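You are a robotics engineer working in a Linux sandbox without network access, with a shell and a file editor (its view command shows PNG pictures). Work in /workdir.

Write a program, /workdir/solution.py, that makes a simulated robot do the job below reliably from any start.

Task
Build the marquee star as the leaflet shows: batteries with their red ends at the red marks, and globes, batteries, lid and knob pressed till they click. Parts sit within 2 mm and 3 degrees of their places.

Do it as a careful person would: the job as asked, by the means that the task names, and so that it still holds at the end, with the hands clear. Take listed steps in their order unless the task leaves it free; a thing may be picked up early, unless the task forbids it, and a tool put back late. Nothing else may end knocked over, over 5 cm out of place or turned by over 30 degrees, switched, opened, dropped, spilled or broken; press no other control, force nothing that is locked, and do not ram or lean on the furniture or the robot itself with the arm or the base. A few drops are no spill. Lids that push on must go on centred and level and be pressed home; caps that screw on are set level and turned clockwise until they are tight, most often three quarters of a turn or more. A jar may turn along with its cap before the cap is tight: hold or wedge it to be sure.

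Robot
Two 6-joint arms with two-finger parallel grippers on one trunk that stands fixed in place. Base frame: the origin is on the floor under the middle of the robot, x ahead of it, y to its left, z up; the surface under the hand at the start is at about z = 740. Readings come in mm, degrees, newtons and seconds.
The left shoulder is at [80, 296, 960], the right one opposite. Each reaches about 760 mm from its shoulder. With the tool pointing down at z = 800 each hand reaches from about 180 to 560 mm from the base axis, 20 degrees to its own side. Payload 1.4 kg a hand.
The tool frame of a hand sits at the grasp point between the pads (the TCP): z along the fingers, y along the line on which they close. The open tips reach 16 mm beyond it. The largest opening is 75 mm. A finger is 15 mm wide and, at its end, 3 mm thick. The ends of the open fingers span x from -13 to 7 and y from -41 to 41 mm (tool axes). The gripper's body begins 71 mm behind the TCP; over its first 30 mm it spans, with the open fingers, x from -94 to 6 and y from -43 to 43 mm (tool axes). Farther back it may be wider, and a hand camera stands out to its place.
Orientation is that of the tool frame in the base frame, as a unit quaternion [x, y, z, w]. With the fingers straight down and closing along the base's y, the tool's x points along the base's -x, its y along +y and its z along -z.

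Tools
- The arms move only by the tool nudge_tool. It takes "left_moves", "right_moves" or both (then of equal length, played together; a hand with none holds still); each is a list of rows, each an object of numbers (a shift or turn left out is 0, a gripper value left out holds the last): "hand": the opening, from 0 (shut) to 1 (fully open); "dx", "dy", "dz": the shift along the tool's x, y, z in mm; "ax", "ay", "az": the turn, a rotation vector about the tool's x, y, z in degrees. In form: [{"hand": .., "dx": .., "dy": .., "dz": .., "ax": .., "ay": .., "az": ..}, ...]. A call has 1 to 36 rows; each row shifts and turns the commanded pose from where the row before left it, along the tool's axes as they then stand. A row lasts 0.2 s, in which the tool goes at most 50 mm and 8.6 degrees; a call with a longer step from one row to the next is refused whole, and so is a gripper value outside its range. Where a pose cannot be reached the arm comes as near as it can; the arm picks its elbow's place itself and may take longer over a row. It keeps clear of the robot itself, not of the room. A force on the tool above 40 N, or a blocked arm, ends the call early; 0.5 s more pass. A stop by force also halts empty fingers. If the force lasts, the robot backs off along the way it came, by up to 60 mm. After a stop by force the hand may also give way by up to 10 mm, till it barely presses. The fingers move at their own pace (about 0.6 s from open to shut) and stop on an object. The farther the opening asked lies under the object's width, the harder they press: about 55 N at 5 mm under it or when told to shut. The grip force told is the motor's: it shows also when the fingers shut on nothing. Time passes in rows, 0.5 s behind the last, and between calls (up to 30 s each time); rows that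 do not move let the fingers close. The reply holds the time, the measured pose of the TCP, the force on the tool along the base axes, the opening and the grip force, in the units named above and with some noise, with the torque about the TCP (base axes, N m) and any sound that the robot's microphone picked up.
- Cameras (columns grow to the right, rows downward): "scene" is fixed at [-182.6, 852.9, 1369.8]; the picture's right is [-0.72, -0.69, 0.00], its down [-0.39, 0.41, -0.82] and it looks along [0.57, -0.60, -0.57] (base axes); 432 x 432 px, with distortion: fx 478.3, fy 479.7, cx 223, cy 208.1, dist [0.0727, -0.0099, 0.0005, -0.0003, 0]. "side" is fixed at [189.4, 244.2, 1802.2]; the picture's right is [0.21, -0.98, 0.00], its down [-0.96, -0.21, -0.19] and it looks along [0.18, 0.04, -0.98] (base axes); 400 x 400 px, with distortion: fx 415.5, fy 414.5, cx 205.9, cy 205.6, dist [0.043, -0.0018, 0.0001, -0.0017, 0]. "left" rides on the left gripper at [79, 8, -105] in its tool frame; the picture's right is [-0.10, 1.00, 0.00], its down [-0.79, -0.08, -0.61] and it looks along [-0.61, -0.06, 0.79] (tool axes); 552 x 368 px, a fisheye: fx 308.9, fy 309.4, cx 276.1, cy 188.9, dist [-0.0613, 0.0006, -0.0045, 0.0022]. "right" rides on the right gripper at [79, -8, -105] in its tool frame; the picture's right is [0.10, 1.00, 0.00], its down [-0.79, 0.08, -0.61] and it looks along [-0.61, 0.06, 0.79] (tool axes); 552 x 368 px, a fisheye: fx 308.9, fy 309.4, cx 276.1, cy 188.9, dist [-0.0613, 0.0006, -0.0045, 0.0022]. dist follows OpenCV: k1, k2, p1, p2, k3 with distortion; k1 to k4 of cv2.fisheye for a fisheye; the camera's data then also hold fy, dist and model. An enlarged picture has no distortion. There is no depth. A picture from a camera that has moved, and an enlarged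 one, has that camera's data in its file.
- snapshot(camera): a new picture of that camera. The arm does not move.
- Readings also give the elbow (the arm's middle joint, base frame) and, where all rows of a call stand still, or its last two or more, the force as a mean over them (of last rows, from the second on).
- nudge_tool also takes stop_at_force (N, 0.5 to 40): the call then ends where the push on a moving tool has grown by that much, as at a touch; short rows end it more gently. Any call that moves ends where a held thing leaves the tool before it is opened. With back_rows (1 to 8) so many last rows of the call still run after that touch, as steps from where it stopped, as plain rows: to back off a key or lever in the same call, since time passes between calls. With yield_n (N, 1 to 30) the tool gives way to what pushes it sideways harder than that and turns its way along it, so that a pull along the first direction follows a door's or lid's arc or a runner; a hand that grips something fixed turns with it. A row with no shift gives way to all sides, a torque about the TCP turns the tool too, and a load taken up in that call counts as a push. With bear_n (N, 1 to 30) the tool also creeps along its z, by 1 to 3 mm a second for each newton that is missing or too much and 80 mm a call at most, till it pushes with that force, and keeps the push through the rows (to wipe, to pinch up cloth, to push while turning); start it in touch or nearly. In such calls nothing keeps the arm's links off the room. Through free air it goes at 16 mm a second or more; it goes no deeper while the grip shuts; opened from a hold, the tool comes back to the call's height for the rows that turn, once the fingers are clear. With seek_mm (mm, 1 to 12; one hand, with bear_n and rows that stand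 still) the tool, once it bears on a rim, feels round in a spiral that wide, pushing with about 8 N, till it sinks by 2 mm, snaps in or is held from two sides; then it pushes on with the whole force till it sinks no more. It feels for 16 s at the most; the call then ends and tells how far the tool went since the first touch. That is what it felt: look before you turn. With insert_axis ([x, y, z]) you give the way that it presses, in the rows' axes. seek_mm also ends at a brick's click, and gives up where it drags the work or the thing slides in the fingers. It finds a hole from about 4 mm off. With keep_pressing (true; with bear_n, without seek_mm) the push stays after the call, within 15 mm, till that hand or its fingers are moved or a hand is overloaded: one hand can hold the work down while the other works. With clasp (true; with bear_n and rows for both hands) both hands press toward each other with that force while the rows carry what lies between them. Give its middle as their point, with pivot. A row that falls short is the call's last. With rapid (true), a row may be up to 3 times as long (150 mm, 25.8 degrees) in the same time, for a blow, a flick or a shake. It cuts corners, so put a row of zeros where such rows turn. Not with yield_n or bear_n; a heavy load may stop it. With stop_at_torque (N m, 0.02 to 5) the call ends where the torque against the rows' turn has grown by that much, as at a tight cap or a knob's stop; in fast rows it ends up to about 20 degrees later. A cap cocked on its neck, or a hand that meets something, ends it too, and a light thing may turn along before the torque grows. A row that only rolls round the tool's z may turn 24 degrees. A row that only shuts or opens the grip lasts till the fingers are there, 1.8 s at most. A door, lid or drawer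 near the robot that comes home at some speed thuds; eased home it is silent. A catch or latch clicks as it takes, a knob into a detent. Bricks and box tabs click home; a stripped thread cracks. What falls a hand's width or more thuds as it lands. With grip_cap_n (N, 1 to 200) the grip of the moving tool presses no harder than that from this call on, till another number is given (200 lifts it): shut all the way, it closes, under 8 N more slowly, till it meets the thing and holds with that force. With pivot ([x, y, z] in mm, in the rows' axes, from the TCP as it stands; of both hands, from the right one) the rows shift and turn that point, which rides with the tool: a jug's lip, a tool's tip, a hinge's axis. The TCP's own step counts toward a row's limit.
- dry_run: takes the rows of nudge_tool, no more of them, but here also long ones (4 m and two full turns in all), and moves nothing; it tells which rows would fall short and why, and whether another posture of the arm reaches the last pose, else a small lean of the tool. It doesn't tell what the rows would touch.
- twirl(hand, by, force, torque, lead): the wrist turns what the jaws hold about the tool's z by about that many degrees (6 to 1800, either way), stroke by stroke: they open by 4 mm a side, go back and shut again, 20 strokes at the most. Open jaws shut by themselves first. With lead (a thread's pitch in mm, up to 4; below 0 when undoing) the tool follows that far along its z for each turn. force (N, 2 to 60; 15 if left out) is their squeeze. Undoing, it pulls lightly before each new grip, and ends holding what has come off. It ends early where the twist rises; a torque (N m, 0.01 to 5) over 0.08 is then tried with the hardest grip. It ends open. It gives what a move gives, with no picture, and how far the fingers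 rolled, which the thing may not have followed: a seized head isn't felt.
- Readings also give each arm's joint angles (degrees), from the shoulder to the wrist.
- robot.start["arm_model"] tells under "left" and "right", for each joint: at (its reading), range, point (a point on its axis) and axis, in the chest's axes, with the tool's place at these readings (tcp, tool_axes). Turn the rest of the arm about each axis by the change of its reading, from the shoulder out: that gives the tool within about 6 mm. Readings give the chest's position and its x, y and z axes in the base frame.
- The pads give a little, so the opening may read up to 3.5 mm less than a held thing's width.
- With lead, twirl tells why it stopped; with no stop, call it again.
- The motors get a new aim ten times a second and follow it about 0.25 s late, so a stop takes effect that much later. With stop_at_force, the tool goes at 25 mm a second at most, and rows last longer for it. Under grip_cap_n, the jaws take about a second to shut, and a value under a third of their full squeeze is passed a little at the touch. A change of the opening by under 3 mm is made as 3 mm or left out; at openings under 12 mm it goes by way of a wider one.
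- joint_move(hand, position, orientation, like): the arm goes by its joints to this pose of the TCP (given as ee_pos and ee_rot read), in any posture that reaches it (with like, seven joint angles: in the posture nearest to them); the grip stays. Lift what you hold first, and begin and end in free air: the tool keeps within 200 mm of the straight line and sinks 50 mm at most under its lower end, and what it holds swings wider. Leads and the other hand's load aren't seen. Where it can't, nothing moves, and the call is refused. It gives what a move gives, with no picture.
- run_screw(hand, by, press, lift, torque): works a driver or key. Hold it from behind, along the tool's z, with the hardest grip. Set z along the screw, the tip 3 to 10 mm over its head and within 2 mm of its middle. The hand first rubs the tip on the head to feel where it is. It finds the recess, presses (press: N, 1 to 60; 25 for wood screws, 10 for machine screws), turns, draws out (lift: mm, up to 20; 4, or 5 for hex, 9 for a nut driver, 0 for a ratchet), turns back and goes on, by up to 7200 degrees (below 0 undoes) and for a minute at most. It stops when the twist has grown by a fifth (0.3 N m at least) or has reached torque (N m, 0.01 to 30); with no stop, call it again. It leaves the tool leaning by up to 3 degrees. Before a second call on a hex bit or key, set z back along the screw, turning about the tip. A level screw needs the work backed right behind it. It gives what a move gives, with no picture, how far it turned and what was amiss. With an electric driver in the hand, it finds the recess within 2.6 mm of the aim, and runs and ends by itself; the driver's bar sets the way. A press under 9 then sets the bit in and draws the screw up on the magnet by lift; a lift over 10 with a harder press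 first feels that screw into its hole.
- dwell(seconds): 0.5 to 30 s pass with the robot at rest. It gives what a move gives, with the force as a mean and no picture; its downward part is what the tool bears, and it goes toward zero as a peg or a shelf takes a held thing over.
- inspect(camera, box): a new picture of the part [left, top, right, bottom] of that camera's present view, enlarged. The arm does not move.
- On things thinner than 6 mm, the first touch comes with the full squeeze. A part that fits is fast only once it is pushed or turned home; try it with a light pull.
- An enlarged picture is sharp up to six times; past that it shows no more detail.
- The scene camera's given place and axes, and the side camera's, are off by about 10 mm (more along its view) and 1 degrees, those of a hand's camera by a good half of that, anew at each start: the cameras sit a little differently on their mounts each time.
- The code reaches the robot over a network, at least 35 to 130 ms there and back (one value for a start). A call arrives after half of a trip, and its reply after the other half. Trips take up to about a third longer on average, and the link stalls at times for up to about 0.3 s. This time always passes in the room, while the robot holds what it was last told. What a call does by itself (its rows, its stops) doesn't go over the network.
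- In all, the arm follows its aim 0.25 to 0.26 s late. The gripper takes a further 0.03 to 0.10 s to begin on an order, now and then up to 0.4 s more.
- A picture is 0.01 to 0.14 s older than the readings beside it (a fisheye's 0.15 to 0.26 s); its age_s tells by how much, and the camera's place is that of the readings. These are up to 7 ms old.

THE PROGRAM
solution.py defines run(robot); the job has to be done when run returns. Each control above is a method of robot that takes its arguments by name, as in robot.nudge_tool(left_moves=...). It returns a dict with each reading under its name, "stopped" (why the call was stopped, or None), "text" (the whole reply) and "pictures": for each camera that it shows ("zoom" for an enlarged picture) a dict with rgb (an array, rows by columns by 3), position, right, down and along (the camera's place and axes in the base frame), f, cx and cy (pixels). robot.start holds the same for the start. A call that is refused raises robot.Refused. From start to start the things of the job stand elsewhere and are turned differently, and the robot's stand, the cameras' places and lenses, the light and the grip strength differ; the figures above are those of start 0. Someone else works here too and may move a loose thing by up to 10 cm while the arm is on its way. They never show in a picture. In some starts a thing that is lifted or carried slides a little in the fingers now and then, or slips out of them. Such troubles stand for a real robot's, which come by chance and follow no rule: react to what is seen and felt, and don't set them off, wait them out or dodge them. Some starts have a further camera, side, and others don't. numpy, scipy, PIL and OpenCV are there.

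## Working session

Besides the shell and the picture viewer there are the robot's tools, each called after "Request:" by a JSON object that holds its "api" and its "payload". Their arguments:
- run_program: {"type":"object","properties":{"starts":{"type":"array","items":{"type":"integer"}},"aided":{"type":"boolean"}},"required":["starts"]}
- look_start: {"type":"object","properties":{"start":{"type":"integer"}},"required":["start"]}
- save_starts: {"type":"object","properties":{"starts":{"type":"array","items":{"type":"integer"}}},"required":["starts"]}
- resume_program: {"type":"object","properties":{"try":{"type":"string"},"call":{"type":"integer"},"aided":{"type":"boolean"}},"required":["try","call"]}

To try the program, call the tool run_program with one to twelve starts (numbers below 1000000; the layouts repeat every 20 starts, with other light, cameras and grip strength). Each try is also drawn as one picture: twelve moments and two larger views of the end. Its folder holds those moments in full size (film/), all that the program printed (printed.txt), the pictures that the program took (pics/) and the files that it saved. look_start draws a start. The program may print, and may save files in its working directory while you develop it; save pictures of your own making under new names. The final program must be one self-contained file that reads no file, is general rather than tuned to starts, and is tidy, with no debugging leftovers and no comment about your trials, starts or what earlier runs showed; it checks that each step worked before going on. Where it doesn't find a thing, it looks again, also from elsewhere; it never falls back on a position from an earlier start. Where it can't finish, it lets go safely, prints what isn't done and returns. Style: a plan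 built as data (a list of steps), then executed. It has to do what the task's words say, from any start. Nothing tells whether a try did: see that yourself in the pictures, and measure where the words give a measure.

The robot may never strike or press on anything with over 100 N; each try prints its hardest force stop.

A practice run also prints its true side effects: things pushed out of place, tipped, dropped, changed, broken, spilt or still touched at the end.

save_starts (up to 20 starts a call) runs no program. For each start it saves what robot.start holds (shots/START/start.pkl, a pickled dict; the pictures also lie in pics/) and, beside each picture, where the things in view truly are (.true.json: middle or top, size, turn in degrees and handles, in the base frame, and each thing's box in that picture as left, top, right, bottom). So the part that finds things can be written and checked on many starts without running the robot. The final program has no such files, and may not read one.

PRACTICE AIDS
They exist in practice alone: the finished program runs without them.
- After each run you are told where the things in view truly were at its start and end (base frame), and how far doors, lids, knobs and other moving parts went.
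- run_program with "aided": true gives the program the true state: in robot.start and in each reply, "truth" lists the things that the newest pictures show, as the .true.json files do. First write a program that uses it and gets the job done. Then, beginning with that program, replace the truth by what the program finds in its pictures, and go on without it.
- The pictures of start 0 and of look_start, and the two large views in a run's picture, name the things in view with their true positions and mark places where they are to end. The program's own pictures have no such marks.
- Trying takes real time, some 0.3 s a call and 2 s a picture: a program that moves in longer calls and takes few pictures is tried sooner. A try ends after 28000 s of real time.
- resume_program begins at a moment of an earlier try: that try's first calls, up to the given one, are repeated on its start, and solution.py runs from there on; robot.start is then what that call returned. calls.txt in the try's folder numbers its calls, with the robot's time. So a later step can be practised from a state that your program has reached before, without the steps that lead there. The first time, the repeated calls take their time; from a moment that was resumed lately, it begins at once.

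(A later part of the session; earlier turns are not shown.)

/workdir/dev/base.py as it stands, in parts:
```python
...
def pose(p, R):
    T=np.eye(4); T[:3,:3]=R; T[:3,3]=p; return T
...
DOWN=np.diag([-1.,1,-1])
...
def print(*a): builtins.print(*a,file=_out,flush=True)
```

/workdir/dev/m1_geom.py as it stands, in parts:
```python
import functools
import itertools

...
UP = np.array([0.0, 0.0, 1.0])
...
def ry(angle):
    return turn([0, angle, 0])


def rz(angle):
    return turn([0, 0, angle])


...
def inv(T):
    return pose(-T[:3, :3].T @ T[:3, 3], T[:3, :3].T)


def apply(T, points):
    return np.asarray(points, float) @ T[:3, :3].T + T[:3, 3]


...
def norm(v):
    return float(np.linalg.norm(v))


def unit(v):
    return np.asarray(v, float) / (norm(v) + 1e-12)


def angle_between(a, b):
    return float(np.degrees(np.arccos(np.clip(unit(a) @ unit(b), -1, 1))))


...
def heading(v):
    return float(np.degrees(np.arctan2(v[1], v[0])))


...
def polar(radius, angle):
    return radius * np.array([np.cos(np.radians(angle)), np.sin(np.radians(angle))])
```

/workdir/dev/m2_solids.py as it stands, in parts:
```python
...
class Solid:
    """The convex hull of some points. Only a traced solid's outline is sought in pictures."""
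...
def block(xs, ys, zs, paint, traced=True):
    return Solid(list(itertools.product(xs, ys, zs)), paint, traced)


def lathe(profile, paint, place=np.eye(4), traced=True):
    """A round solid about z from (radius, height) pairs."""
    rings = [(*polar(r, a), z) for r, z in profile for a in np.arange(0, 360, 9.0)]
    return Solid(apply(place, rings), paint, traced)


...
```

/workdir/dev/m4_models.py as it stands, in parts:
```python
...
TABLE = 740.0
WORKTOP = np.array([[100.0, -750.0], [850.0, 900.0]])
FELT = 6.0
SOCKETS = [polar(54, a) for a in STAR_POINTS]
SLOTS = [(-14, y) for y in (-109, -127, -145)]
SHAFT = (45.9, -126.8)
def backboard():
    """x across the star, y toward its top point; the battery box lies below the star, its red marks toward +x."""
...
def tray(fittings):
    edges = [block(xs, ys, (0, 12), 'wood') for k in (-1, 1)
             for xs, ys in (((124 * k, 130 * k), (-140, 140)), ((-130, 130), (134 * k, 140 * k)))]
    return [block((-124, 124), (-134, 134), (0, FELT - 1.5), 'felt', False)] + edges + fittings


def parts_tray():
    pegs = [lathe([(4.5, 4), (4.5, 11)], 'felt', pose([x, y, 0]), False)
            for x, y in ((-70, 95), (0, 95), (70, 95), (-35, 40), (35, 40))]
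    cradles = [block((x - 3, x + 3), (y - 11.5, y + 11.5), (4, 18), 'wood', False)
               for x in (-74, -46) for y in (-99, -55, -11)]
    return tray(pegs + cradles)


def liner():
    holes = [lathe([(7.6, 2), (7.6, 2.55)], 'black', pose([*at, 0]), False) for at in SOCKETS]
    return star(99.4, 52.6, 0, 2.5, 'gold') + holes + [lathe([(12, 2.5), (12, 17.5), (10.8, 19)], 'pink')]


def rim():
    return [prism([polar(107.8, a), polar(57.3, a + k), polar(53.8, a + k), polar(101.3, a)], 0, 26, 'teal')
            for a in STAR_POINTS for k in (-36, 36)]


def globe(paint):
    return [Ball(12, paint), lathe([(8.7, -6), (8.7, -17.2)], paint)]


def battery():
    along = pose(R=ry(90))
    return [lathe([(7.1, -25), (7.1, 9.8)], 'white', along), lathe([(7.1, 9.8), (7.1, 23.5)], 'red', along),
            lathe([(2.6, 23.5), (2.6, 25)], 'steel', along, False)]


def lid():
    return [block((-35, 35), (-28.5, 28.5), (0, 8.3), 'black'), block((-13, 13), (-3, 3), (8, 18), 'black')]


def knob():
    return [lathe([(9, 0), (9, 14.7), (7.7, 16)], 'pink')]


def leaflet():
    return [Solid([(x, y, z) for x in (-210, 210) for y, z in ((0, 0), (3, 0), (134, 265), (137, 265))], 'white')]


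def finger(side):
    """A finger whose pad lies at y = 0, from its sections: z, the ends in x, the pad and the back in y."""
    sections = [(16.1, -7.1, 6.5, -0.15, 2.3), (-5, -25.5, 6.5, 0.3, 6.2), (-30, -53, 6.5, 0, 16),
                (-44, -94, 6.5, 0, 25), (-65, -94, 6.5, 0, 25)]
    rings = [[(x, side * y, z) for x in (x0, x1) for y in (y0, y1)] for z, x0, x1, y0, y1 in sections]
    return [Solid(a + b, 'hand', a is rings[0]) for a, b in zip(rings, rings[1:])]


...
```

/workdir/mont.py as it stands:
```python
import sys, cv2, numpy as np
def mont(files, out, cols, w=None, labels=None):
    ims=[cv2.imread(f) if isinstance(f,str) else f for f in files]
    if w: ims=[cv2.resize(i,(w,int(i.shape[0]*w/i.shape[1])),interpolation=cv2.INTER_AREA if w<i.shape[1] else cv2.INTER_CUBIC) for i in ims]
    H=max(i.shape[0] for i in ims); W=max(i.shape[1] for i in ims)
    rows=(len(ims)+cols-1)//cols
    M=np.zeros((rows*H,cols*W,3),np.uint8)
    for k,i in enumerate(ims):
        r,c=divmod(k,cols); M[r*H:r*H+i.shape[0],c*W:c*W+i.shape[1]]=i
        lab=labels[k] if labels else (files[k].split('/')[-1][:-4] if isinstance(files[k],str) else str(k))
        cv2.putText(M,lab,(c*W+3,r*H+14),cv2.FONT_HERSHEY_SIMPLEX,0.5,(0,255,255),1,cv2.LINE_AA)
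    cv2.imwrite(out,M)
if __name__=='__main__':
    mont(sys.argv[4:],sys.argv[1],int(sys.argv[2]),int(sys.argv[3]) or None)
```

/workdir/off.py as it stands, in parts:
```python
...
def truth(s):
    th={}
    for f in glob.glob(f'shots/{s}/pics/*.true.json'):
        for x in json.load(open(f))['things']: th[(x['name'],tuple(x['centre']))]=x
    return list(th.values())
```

View /workdir/v/a.png

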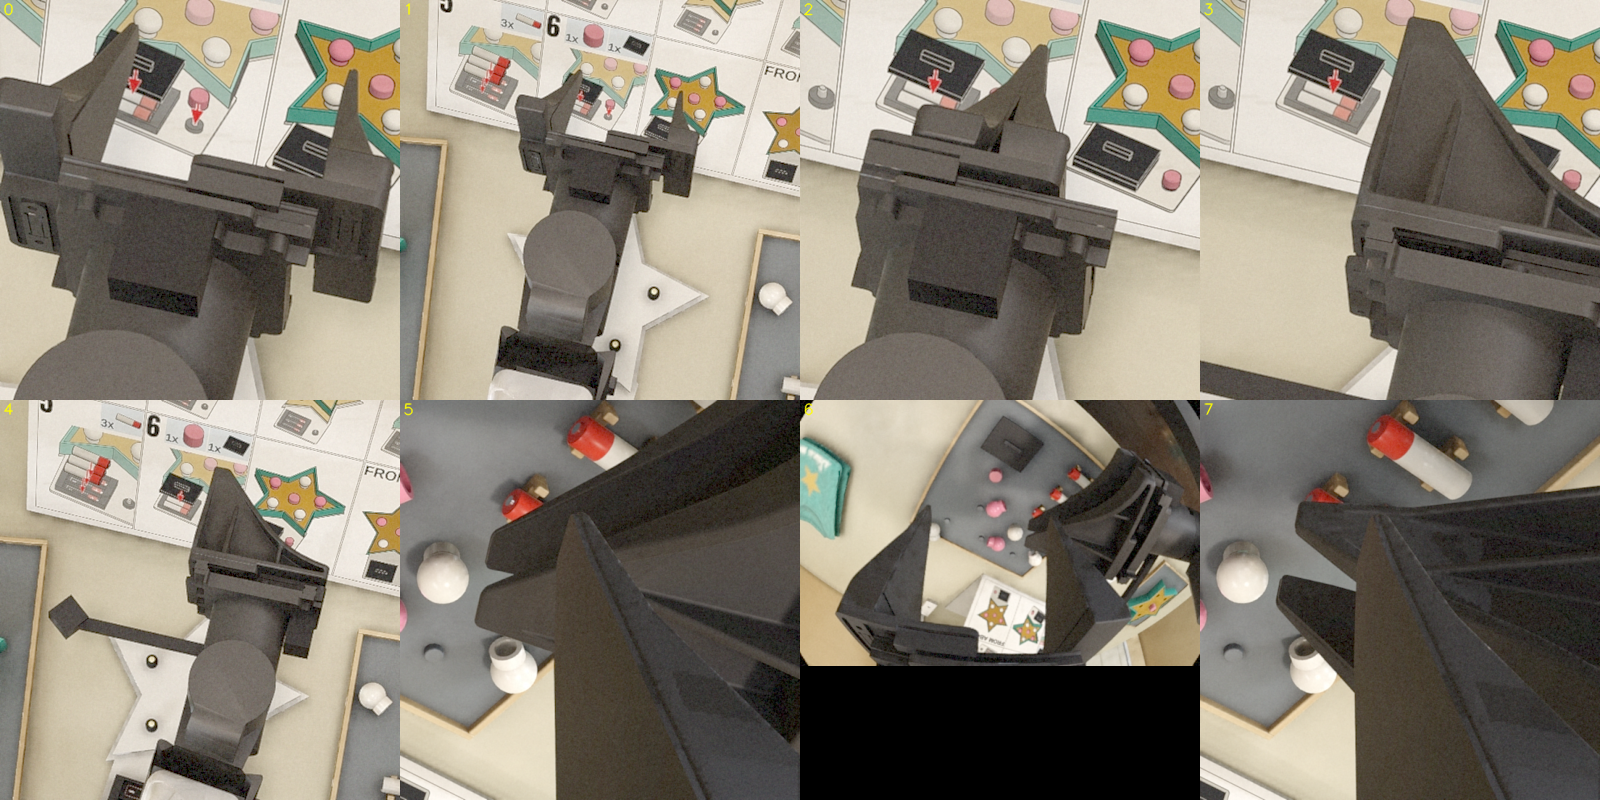

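```bash
cd /workdir; python3 - <<'E'
s=open('dev/m4_models.py').read()
i=s.index('def finger(side):')
s=s[:i]+'''def shirt():
    return [block((-92, 92), (-112, 112), (0, 42), 'teal')]


# The hand in the tool's frame, as sections: z, the ends in x and the ends in y (a finger's from its pad).
FINGER = [(16.1, -7.1, 6.5, -0.15, 2.3), (-5, -25.5, 6.5, 0.3, 6.2), (-30, -53, 6.5, 0, 16), (-44, -94, 6.5, 0, 25),
          (-65, -94, 6.5, 0, 25)]
PALM = [(-52, -94, 8, -45, 45), (-100, -94, 8, -45, 45)]
WRIST = [(-100, -88, 0, -44, 44), (-270, -88, 0, -44, 44)]
CAMERA = [(-96, 82, 92, -24, 24), (-117, 60, 109, -24, 24), (-140, 0, 92, -24, 24)]


def tapered(sections, side=1, traced=False):
    rings = [[(x, side * y, z) for x in (x0, x1) for y in (y0, y1)] for z, x0, x1, y0, y1 in sections]
    return [Solid(a + b, 'hand', traced and a is rings[0]) for a, b in zip(rings, rings[1:])]


def lattice(sections, spacing, side=1):
    """Points on the skin of a tapered body."""
    points = []
    for a, b in itertools.pairwise(np.array(sections, float)):
        for z, x0, x1, y0, y1 in np.linspace(a, b, int(np.abs(b - a).max() / spacing) + 2):
            xs, ys = (np.linspace(u, v, int((v - u) / (2 * spacing)) + 2) for u, v in ((x0, x1), (y0, y1)))
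            points += [(x, side * y, z) for x in xs for y in ys if x in (x0, x1) or y in (y0, y1)]
    return np.unique(points, axis=0)


FINGERS = {side: tapered(FINGER, side, True) for side in (-1, 1)}
FINGER_POINTS = {side: np.r_[lattice(FINGER[:2], 4, side), lattice(FINGER[1:4], 10, side)] for side in (-1, 1)}
BODY = tapered(PALM)
BODY_POINTS = np.r_[lattice(PALM, 25), lattice(WRIST, 45), lattice(CAMERA, 20)]


def hand_bodies(tool, width):
    return [(FINGERS[side], tool @ pose([0, side * width / 2, 0])) for side in (-1, 1)] + [(BODY, tool)]


def hand_points(width):
    return np.concatenate([FINGER_POINTS[side] + [0, side * width / 2, 0] for side in (-1, 1)] + [BODY_POINTS])


'''
s=s.replace("WORKTOP = np.array([[100.0, -750.0], [850.0, 900.0]])","WORKTOP = np.array([[-60.0, -700.0], [850.0, 850.0]])")
open('dev/m4_models.py','w').write(s)
E
cat > dev/m5_kin.py <<'E'
# ----------------------------------------------------------------------------
# Kinematics, for one set of joint angles or for many at once
# ----------------------------------------------------------------------------

SIDES = {'left': -1, 'right': 1}
SHOULDERS = {name: np.array([60.0, -300.0 * side, 960.0]) for name, side in SIDES.items()}
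JOINT_LIMITS = np.array([[-120, -30, 24, -86, 15, -114], [120, 115, 165, 86, 165, 114]], float)
SHOULDER_OFFSET, UPPER_ARM, WRIST_LINK = 20.0, 264.0, 74.0
FOREARM, FOREARM_BEND = np.hypot(245, 60), np.arctan2(60, 245)
WRIST_TO_TOOL = np.array([44.0, 0.0, 166.3])


def tool_at(name, joints):
    side, q = SIDES[name], np.radians(joints).T
    yaw, forearm, pitch = side * q[0], q[1] + q[2] - FOREARM_BEND, q[1] + q[2] + q[3] - np.pi
    out = SHOULDER_OFFSET + UPPER_ARM * np.sin(q[1]) + FOREARM * np.sin(forearm) - WRIST_LINK * np.sin(pitch)
    up = UPPER_ARM * np.cos(q[1]) + FOREARM * np.cos(forearm) - WRIST_LINK * np.cos(pitch)
    wrist = Rotation.from_euler('YXZ', np.stack([pitch, side * (np.pi / 2 - q[4]), -side * q[5]], -1))
    T = np.zeros((*np.shape(yaw), 4, 4))
    T[..., :3, :3] = (Rotation.from_rotvec(np.multiply.outer(yaw, UP)) * wrist).as_matrix() @ DOWN
    T[..., :3, 3] = SHOULDERS[name] + np.stack([out * np.cos(yaw), out * np.sin(yaw), up], -1)
    T[..., :3, 3] += T[..., :3, :3] @ WRIST_TO_TOOL
    T[..., 3, 3] = 1
    return T


def joints_for(name, T):
    """Beyond its reach the arm comes out stretched, which lies outside the joint limits."""
    side, R = SIDES[name], T[..., :3, :3]
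    x, y, z = (T[..., :3, 3] - R @ WRIST_TO_TOOL - SHOULDERS[name]).T
    yaw = np.arctan2(y, x)
    M = Rotation.from_rotvec(np.multiply.outer(-yaw, UP)).as_matrix() @ R @ DOWN
    pitch, roll = np.arctan2(M[..., 0, 2], M[..., 2, 2]), -np.arcsin(np.clip(M[..., 1, 2], -1, 1))
    spin = np.arctan2(M[..., 1, 0], M[..., 1, 1])
    out, up = np.hypot(x, y) - SHOULDER_OFFSET + WRIST_LINK * np.sin(pitch), z + WRIST_LINK * np.cos(pitch)
    elbow = np.arccos(np.clip((out ** 2 + up ** 2 - UPPER_ARM ** 2 - FOREARM ** 2) / (2 * UPPER_ARM * FOREARM), -1, 1))
    second = np.arctan2(out, up) - np.arctan2(FOREARM * np.sin(elbow), UPPER_ARM + FOREARM * np.cos(elbow))
    third = elbow + FOREARM_BEND
    return np.degrees(np.stack([side * yaw, second, third, pitch + np.pi - second - third,
                                np.pi / 2 - side * roll, -side * spin], -1))


def jacobian(name, joints):
    """The shift of the TCP (mm) for a degree of each joint."""
    return (tool_at(name, joints + 0.01 * np.eye(6))[:, :3, 3] - tool_at(name, joints)[:3, 3]).T / 0.01


def raised(T, height):
    T = T.copy()
    T[..., 2, 3] += height
    return T


E
cat > t.py <<'E'
exec(open('off.py').read())
ns={}; exec(open('dev/base.py').read().split('import builtins')[0],ns)
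rng=np.random.default_rng(0)
for h in SIDES:
    Q=rng.uniform([-60,10,40,-30,50,-100],[60,60,120,60,130,100],(50,6))
    T=tool_at(h,Q); print(max(np.abs(ns['fk'](h,q)-t).max() for q,t in zip(Q,T)), np.abs(joints_for(h,T)-Q).max(), np.abs(joints_for(h,tool_at(h,Q[0]))-Q[0]).max())
print(len(hand_points(30)),len(FINGER_POINTS[1]),len(BODY_POINTS))
for s in (0,3,5,7,12): 
    print(s); [print('  ',t['name'],t['centre'],t['size'],t['yaw'],t['tilt'],t['foot_top_z'],{k:v for k,v in t.items() if k not in('name','centre','size','yaw','tilt','foot_top_z','box')}) for t in truth(s) if 'globe' not in t['name'] or s==5]
E
python3 t.py
```

```text
6.821210263296962e-13 1.2079226507921703e-13 1.0658141036401503e-13
4.547473508864641e-13 6.394884621840902e-14 3.552713678800501e-14
418 156 106
0
   star backboard [445.0, 291.0, 751.0] [206.0, 268.0, 22.0] -96.0 0 [740.0, 762.0] {}
   glitter liner [444.0, 577.0, 775.0] [189.0, 180.0, 19.0] -83.0 0 [766.0, 785.0] {}
   star rim [445.0, 577.0, 759.0] [205.0, 195.0, 26.0] -83.0 0 [746.0, 772.0] {}
   battery [333.0, 72.0, 760.0] [50.0, 14.0, 14.0] -89.0 9 [752.0, 768.0] {}
   battery [377.0, 73.0, 760.0] [50.0, 14.0, 14.0] -89.0 9 [752.0, 768.0] {}
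   battery [421.0, 74.0, 760.0] [50.0, 14.0, 14.0] -89.0 9 [752.0, 768.0] {}
   battery lid [356.0, -42.0, 755.0] [70.0, 57.0, 18.0] -89.0 0 [746.0, 764.0] {}
   dimmer knob [408.0, -34.0, 754.0] [18.0, 18.0, 16.0] -69.0 0 [746.0, 762.0] {}
   star tray [439.0, 577.0, 753.0] [260.0, 280.0, 26.0] -83.0 0 [740.0, 766.0] {}
   marquee leaflet [713.0, 282.0, 873.0] [420.0, 193.0, 265.0] -92.0 0 [740.0, 1005.0] {}
3
   star backboard [468.0, 95.0, 751.0] [206.0, 268.0, 22.0] -90.0 0 [740.0, 762.0] {}
   glitter liner [477.0, 374.0, 781.0] [189.0, 180.0, 19.0] -77.0 0 [772.0, 791.0] {}
   star rim [489.0, 380.0, 759.0] [205.0, 195.0, 26.0] -124.0 0 [746.0, 772.0] {}
   battery [396.0, -135.0, 760.0] [50.0, 14.0, 14.0] -90.0 9 [752.0, 768.0] {}
   battery [440.0, -135.0, 760.0] [50.0, 14.0, 14.0] -90.0 9 [752.0, 768.0] {}
   battery [484.0, -135.0, 760.0] [50.0, 14.0, 14.0] -90.0 9 [752.0, 768.0] {}
   battery lid [404.0, -233.0, 755.0] [70.0, 57.0, 18.0] 14.0 0 [746.0, 764.0] {}
   dimmer knob [472.0, -222.0, 754.0] [18.0, 18.0, 16.0] 98.0 0 [746.0, 762.0] {}
   star tray [474.0, 374.0, 753.0] [260.0, 280.0, 26.0] -82.0 0 [740.0, 766.0] {}
   marquee leaflet [757.0, 88.0, 873.0] [420.0, 193.0, 265.0] -89.0 0 [740.0, 1005.0] {}
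5
   star backboard [353.0, 127.0, 751.0] [206.0, 268.0, 22.0] -89.0 0 [740.0, 762.0] {}
   glitter liner [380.0, 448.0, 775.0] [189.0, 180.0, 19.0] -87.0 0 [766.0, 785.0] {}
   star rim [381.0, 448.0, 759.0] [205.0, 195.0, 26.0] -87.0 0 [746.0, 772.0] {}
   white globe [482.0, -61.0, 759.0] [25.0, 24.0, 30.0] -147.0 97 [745.0, 772.0] {}
   pink globe [561.0, -174.0, 752.0] [25.0, 24.0, 30.0] 2.0 90 [737.0, 767.0] {}
   white globe [512.0, -393.0, 752.0] [25.0, 24.0, 30.0] 83.0 90 [735.0, 769.0] {}
   white globe [404.0, -137.0, 758.0] [25.0, 24.0, 30.0] -161.0 90 [746.0, 770.0] {}
   pink globe [446.0, -203.0, 758.0] [25.0, 24.0, 30.0] 99.0 90 [744.0, 773.0] {}
   battery [296.0, -85.0, 760.0] [50.0, 14.0, 14.0] -90.0 9 [752.0, 768.0] {}
   battery [340.0, -85.0, 760.0] [50.0, 14.0, 14.0] -90.0 9 [752.0, 768.0] {}
   battery [384.0, -85.0, 760.0] [50.0, 14.0, 14.0] -90.0 9 [752.0, 768.0] {}
   battery lid [317.0, -200.0, 755.0] [70.0, 57.0, 18.0] -90.0 0 [746.0, 764.0] {}
   dimmer knob [381.0, -243.0, 754.0] [18.0, 18.0, 16.0] -116.0 0 [746.0, 762.0] {}
   globe tray [395.0, -145.0, 749.0] [260.0, 280.0, 18.0] -90.0 0 [740.0, 758.0] {}
   marquee leaflet [693.0, 136.0, 873.0] [420.0, 193.0, 265.0] -98.0 0 [740.0, 1005.0] {}
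   star tray [376.0, 447.0, 753.0] [260.0, 280.0, 26.0] -87.0 0 [740.0, 766.0] {}
7
   star backboard [454.0, 292.0, 751.0] [206.0, 268.0, 22.0] -80.0 0 [740.0, 762.0] {}
   glitter liner [438.0, 594.0, 781.0] [189.0, 180.0, 19.0] -83.0 0 [772.0, 791.0] {}
   star rim [395.0, 580.0, 759.0] [205.0, 195.0, 26.0] 169.0 0 [746.0, 772.0] {}
   battery [360.0, 75.0, 760.0] [50.0, 14.0, 14.0] -91.0 9 [752.0, 768.0] {}
   battery [404.0, 75.0, 760.0] [50.0, 14.0, 14.0] -91.0 9 [752.0, 768.0] {}
   battery [448.0, 74.0, 760.0] [50.0, 14.0, 14.0] -91.0 9 [752.0, 768.0] {}
   battery lid [379.0, -40.0, 755.0] [70.0, 57.0, 18.0] -91.0 0 [746.0, 764.0] {}
   dimmer knob [433.0, -78.0, 754.0] [18.0, 18.0, 16.0] -45.0 0 [746.0, 762.0] {}
   star tray [416.0, 596.0, 753.0] [260.0, 280.0, 26.0] -91.0 0 [740.0, 766.0] {}
12
   star backboard [472.0, 264.0, 751.0] [206.0, 268.0, 22.0] -92.0 0 [740.0, 762.0] {}
   glitter liner [444.0, 597.0, 781.0] [189.0, 180.0, 19.0] -36.0 0 [772.0, 791.0] {}
   star rim [476.0, 526.0, 759.0] [205.0, 195.0, 26.0] 147.0 0 [746.0, 772.0] {}
   battery [384.0, 11.0, 760.0] [50.0, 14.0, 14.0] -87.0 9 [752.0, 768.0] {}
   battery [428.0, 13.0, 760.0] [50.0, 14.0, 14.0] -87.0 9 [752.0, 768.0] {}
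   battery [472.0, 15.0, 760.0] [50.0, 14.0, 14.0] -87.0 9 [752.0, 768.0] {}
   battery lid [411.0, -103.0, 755.0] [70.0, 57.0, 18.0] -87.0 0 [746.0, 764.0] {}
   dimmer knob [501.0, -121.0, 754.0] [18.0, 18.0, 16.0] 6.0 0 [746.0, 762.0] {}
   star tray [462.0, 545.0, 753.0] [260.0, 280.0, 26.0] -89.0 0 [740.0, 766.0] {}
```

```bash
cd /workdir; cat > dev/m6_world.py <<'E'
# ----------------------------------------------------------------------------
# What is known of the things, and how the hand can get at them
# ----------------------------------------------------------------------------

HOVER = 40.0


def grasps(spots, depths, leans):
    """Tool poses in a part's frame: each spot (a pose) lies between the pads, a depth beyond the TCP."""
    return np.array([spot @ pose(R=ry(lean) @ DOWN) @ pose([0, 0, -depth])
                     for spot in spots for depth in depths for lean in leans])


def spun(at, angles):
    return np.array([pose(at, rz(angle)) for angle in angles])


def wall_spots():
    notch = polar(55.5, 54)
    walls = [unit(polar(104.5, 54 + k) - notch) for k in (-36, 36)]
    return [spot for wall in walls for along in (20, 28)
            for spot in spun([*(notch + along * wall), 20], heading(wall) + np.array([0, 180]))]


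@dataclass(eq=False)
class Kind:
    name: str
    solids: list
    period: float               # the turn about z after which it looks the same; 0 for round things
    rest: float = 0.0           # the height of its origin over what it lies on
    grasps: np.ndarray = None
    width: float = 0.0          # between the pads
    entry: float = 0.0          # the height over its seat at which it begins to go in

    def __post_init__(self):
        self.twins = spun((0, 0, 0), np.arange(0, 360, self.period or 10))
        self.points = np.concatenate([solid.points for solid in self.solids])
        self.radius = np.linalg.norm(self.points[:, :2], axis=1).max()


LEANS = np.arange(-36, 37, 6)
GLOBE_GRASPS = grasps([np.eye(4)], (9, 12), np.arange(-120, 121, 5))
BOARD = Kind('backboard', backboard(), 360)
PARTS_TRAY = Kind('parts tray', parts_tray(), 360)
STAR_TRAY = Kind('star tray', star_tray(), 180)
LEAFLET = Kind('leaflet', leaflet(), 360)
SHIRT = Kind('shirt', shirt(), 180)
LINER = Kind('liner', liner(), 72, 0, grasps(spun((0, 0, 12), range(0, 72, 12)), (11,), LEANS), 24, 13)
RIM = Kind('rim', rim(), 72, 0, grasps(wall_spots(), (10,), LEANS), 3.6, 9.5)
PINK_GLOBE = Kind('pink globe', globe('pink'), 0, 12, GLOBE_GRASPS, 24, 10)
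WHITE_GLOBE = Kind('white globe', globe('white'), 0, 12, GLOBE_GRASPS, 24, 10)
BATTERY = Kind('battery', battery(), 360, 7.1, grasps(spun((0, 0, 0), (0, 180)), (12.5,), LEANS), 14.2, 8.5)
LID = Kind('lid', lid(), 180, 0, grasps([pose((0, 0, 15))], (12, 14), LEANS), 6, 6)
KNOB = Kind('knob', knob(), 0, 0, grasps([pose((0, 0, 10))], (10, 13), LEANS), 18, 13)
GLOBES = (PINK_GLOBE, WHITE_GLOBE)
ARM_BASE = Kind('arm base', [lathe([(70, 0), (70, 500)], 'hand')], 0)


class Thing:
    def __init__(self, kind, place):
        self.kind, self.place, self.seat = kind, place, None

    @property
    def position(self):
        return self.place[:3, 3]

    @property
    def body(self):
        return self.kind.solids, self.place


def cells(points):
    """Indices into the height map, which has a cell for each square millimetre."""
    index = np.clip(np.rint(points[..., :2] - WORKTOP[0]), 0, WORKTOP[1] - WORKTOP[0] - 1).astype(np.int32)
    return index[..., 0], index[..., 1]


@functools.lru_cache(64)
def relief(kind, place_bytes):
    """The heights of a thing's solids, each with the window of the height map that it covers."""
    place, patches = np.frombuffer(place_bytes).reshape(4, 4), []
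    for solid in kind.solids:
        window = tuple(slice(max(i.min() - 1, 0), i.max() + 1) for i in cells(apply(place, solid.points)))
        x, y = np.mgrid[window]
        eyes = apply(inv(place), np.stack([x + WORKTOP[0, 0], y + WORKTOP[0, 1], np.full(x.shape, 2e3)], -1))
        patches.append((window, 2e3 - solid.depths(eyes, -place[2, :3])))
    return patches


def disc(radius):
    return (np.hypot(*np.mgrid[-radius:radius + 1, -radius:radius + 1]) <= radius + 0.3).astype(np.uint8)


class Ground:
    """The height of whatever stands on the table."""

    def __init__(self, things):
        self.heights = {0: np.full((WORKTOP[1] - WORKTOP[0]).astype(int), TABLE, np.float32)}
        bases = [Thing(ARM_BASE, pose([*at[:2], TABLE])) for at in SHOULDERS.values()]
        for thing in [*things, *bases]:
            for window, heights in relief(thing.kind, thing.place.tobytes()):
                self.heights[0][window] = np.maximum(self.heights[0][window], heights)

    def under(self, points, margin=0):
        if margin not in self.heights:
            self.heights[margin] = cv2.dilate(self.heights[0], disc(margin))
        return self.heights[margin][cells(points)]

    def gaps(self, tools, points, margins):
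        """For each margin and tool pose, how high the tool's points pass over what lies within that margin."""
        placed = points @ tools[:, :3, :3].transpose(0, 2, 1) + tools[:, None, :3, 3]
        return [(placed[..., 2] - self.under(placed, margin)).min(1) for margin in margins]


def strain(arm, tools, width, ground):
    """How awkward each tool pose is; inf where the arm can't take it or the hand would hit something."""
    flat = tools.reshape(-1, 4, 4)
    costs, tilt = np.full(len(flat), np.inf), np.degrees(np.arccos(np.clip(-flat[:, 2, 2], -1, 1)))
    left = np.flatnonzero((tilt < 58) & (np.abs(flat[:, 2, 1]) < 0.2))
    if len(left):
        room = np.minimum(*(arm.room(joints_for(arm.name, raised(flat[left], h))) for h in (0, HOVER)))
        left, room = left[room.min(1) > 0], room[room.min(1) > 0]
        tight, loose = ground.gaps(flat[left], hand_points(width), (1, 5))
        cost = ((tilt[left] / 35) ** 2 + 8 * np.abs(flat[left, 2, 1]) + (np.maximum(1 - room / 20, 0) ** 2).sum(1) * 2
                + 0.25 * np.clip(4 - loose, 0, 10))
        costs[left] = np.where(tight > 1, cost, np.inf)
    return costs.reshape(tools.shape[:-2])


def free_spots(things, kind, ground):
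    """Level places with room for a part, on a tray or on the table between the trays and the backboard."""
    supports = [apply(t.place, t.kind.points)[:, :2] for t in things if t.kind in (BOARD, PARTS_TRAY, STAR_TRAY)]
    sides = ConvexHull(np.concatenate(supports)).equations
    grid = np.mgrid[150:650:6, -350:350:6].reshape(2, -1).T
    grid = grid[(grid @ sides[:, :2].T + sides[:, 2]).max(1) < -kind.radius]
    floor, room = ground.under(grid), np.zeros(len(grid))
    for level in (TABLE, TABLE + FELT):
        flat = (np.abs(ground.heights[0] - level) < 1).astype(np.uint8)
        room = np.maximum(room, cv2.distanceTransform(flat, cv2.DIST_L2, 5)[cells(grid)])
    spots = []
    for i in np.argsort(-room):
        if room[i] > kind.radius + 7 and all(norm(grid[i] - spot[:2]) > 45 for spot in spots):
            spots.append(np.array([*grid[i], floor[i]]))
    return spots


def resting_places(kind, spots):
    if kind in GLOBES:
        attitudes = [pose([0, 0, 17.2])] + [pose([0, 0, 12], rz(yaw) @ ry(90)) for yaw in range(0, 360, 45)]
    else:
        attitudes = spun((0, 0, kind.rest), np.arange(0, kind.period or 1, 30))
    return [pose(spot) @ attitude for spot in spots for attitude in attitudes]


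@dataclass
class Leg:
    """One carry: the arm takes the part at one tool pose and lets it go at another, for good if it is the last."""
    arm: object
    grasp: np.ndarray
    take: np.ndarray
    put: np.ndarray
    last: bool
    cost: float


def first_leg(arms, things, part, seat):
    """The first leg of the easiest way to bring a part to its seat, by way of places where it is set down."""
    kind, ground = part.kind, Ground([t for t in things if t is not part])

    def holds(place, above=0.0):
        tools = place @ kind.twins[:, None] @ kind.grasps
        costs = np.array([strain(arm, raised(tools, above), kind.width + 9, ground) for arm in arms])
        return costs.min(1), tools[costs.argmin(1), np.arange(len(kind.grasps))]

    def set_downs(place, costs, tools):
        """A globe that is let go leaning a little rocks upright by itself."""
        if kind not in GLOBES or place[2, 2] < 0.9:
            return costs, tools
        depths, ways = np.linalg.norm(kind.grasps[:, :3, 3], axis=1), kind.grasps[:, :3, 2]
        lean = np.degrees(np.arccos(np.clip(ways @ ways.T, -1, 1)))
        extra = np.where((lean < 21) & (np.abs(depths - depths[:, None]) < 0.1), (lean / 11) ** 2, np.inf)
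        total = costs[:, None] + extra
        return total.min(2), np.take_along_axis(tools, total.argmin(2)[..., None, None], 1)

    (start, takes), (end, puts) = holds(part.place), holds(seat, 12.0 * (kind is BATTERY))
    total, last = start + 1.5 * end, True
    if total.min() > 4 and np.isfinite(start).any() and kind.radius < 60:
        places = resting_places(kind, free_spots(things, kind, ground))
        again = [holds(place) for place in places]
        down = [set_downs(place, *hold) for place, hold in zip(places, again)]
        taking, putting = (np.array([costs.ravel() for costs, _ in table]) for table in (again, down))
        remaining = 3 + (taking + 1.5 * end.ravel()).min(1) if places else []
        onward = [3 + (costs + putting + remaining[:, None]).min() for costs in taking]
        for place, (costs, tools), rest in zip(places, down, np.minimum(remaining, onward)):
            by_way = start + costs + rest + 0.003 * norm(place[:3, 3] - part.position)
            if by_way.min() < total.min():
                total, puts, last = by_way, tools, False
    a, g = np.unravel_index(total.argmin(), total.shape)
    return Leg(arms[a], kind.grasps[g], takes[a, g], puts[a, g], last, total[a, g])


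E
sed -i 's/^import itertools$/import itertools\nfrom dataclasses import dataclass/' dev/m1_geom.py
python3 - <<'E'
s=open('/workdir/dev/m4_models.py').read()
s=s.replace("(0, FELT - 1.5), 'felt', False)","(0, FELT), 'felt', False)")
s=s.replace("def liner():","def star_tray():\n    return tray([lathe([(30, 4), (30, 26)], 'felt', traced=False)])\n\n\ndef liner():")
open('/workdir/dev/m4_models.py','w').write(s)
E
cat >> off.py <<'E'
def true_things(s,tr=None):
    out=[]
    for t in tr or truth(s):
        c=np.array(t['centre']); R=rz(t['yaw']); n=t['name']; foot=t['foot_top_z'][0]
        at=lambda k,off,z: out.append(Thing(k,pose([*(c+R@[*off,0])[:2],z],R)))
        if n=='star backboard': at(BOARD,(0,25.85),740)
        elif n=='globe tray': at(PARTS_TRAY,(0,0),740)
        elif n=='star tray': at(STAR_TRAY,(0,0),740)
        elif n=='glitter liner': at(LINER,(0,-9.5),c[2]-9.5)
        elif n=='star rim': at(RIM,(0,-10.3),c[2]-13)
        elif n=='battery': at(BATTERY,(0,0),c[2])
        elif n=='battery lid': at(LID,(0,0),foot)
        elif n=='dimmer knob': at(KNOB,(0,0),foot)
        elif n=='marquee leaflet': at(LEAFLET,(0,-96),740)
        elif 'shirt' in n: at(SHIRT,(0,0),740)
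        elif 'globe' in n:
            R=R@ry(t['tilt']); out.append(Thing(PINK_GLOBE if 'pink' in n else WHITE_GLOBE,pose(c+R@[0,0,2.6],R)))
    return out
E
cat > tplan.py <<'E'
exec(open('off.py').read())
class A:
    def __init__(s,n): s.name=n
    def room(s,q): return np.minimum(q-JOINT_LIMITS[0],JOINT_LIMITS[1]-q)-2
arms=[A('left'),A('right')]
SE=[(LINER,(0,0,9.4)),(RIM,(0,0,3))]+[(k,(*SOCKETS[i],29.5)) for i,k in ((0,WHITE_GLOBE),(1,PINK_GLOBE),(2,PINK_GLOBE),(3,WHITE_GLOBE),(4,WHITE_GLOBE))]+[(BATTERY,(*SLOTS[i],12.7)) for i in (1,0,2)]+[(LID,(-14,-127,13)),(KNOB,(*SHAFT,9.5))]
tilt=lambda T:round(angle_between(T[:3,2],-UP))
for s in map(int,sys.argv[1:]):
    th=true_things(s); B=[t for t in th if t.kind is BOARD][0]; t0=time.time(); out=[]; n=0
    for kind,at in SE:
        seat=B.place@pose(at); c=[t for t in th if t.kind is kind and t.seat is None]
        if not c: out.append('MISSING '+kind.name); continue
        legs=[first_leg(arms,th,p,seat) for p in c]; i=int(np.argmin([l.cost for l in legs])); p,l=c[i],legs[i]; d=f'{kind.name[:4]} {l.cost:.0f}:'
        for k in range(4):
            if not np.isfinite(l.cost): d+='FAIL'; break
            d+=f'{l.arm.name[0].upper()}{tilt(l.take)}>{tilt(l.put)} '; n+=1
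            p.place=l.put@inv(l.grasp)
            if l.last: break
            if kind in GLOBES and p.place[2,2]>0.9: p.place=pose(p.position)
            l=first_leg(arms,th,p,seat)
        p.place=seat; p.seat=at; out.append(d)
    print(s,n,'%.0fs'%(time.time()-t0),'| '.join(out),flush=True)
E
export OMP_NUM_THREADS=1 OPENBLAS_NUM_THREADS=1; python3 tplan.py 0 1 & python3 tplan.py 3 5; wait
```

```text
0 17 11s line 0:L0>0 | rim 0:L0>0 | whit 0:L5>5 | pink 7:L45>40 L5>5 | pink 7:L30>55 L5>5 | whit 9:L46>40 L15>15 | whit 11:R11>10 L50>35 L5>5 | batt 1:L6>6 | batt 2:L0>0 | batt 2:L0>0 | lid 0:L0>0 | knob 0:L0>0 
3 16 15s line 0:L0>0 | rim 0:L0>0 | whit 7:R45>40 L20>20 | pink 8:R50>35 L5>5 | pink 10:R11>5 R35>55 | whit 8:L50>35 L5>5 | whit inf:FAIL| batt 1:R12>12 | batt 6:R0>0 L0>0 | batt 3:R6>6 | lid 0:R12>12 | knob 0:R0>0 
1 14 24s line 0:L0>0 | rim 0:L0>0 | whit 8:R48>40 L10>10 | pink 2:L30>30 | pink 1:R10>10 | whit 6:R35>55 | whit 9:R10>10 R35>55 | batt 1:R12>12 | batt 3:L0>0 | batt 4:L6>6 | lid 0:R12>12 | knob 0:R0>0 
5 17 28s line 0:L0>0 | rim 0:L0>0 | whit 7:L50>35 L10>10 | pink 7:L45>40 L10>10 | pink 10:R15>15 R35>55 | whit 8:R45>40 R15>15 | whit 9:L53>40 L15>15 | batt 1:L6>6 | batt 3:L6>6 | batt 3:R6>6 | lid 0:R6>6 | knob 0:R0>0 
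```

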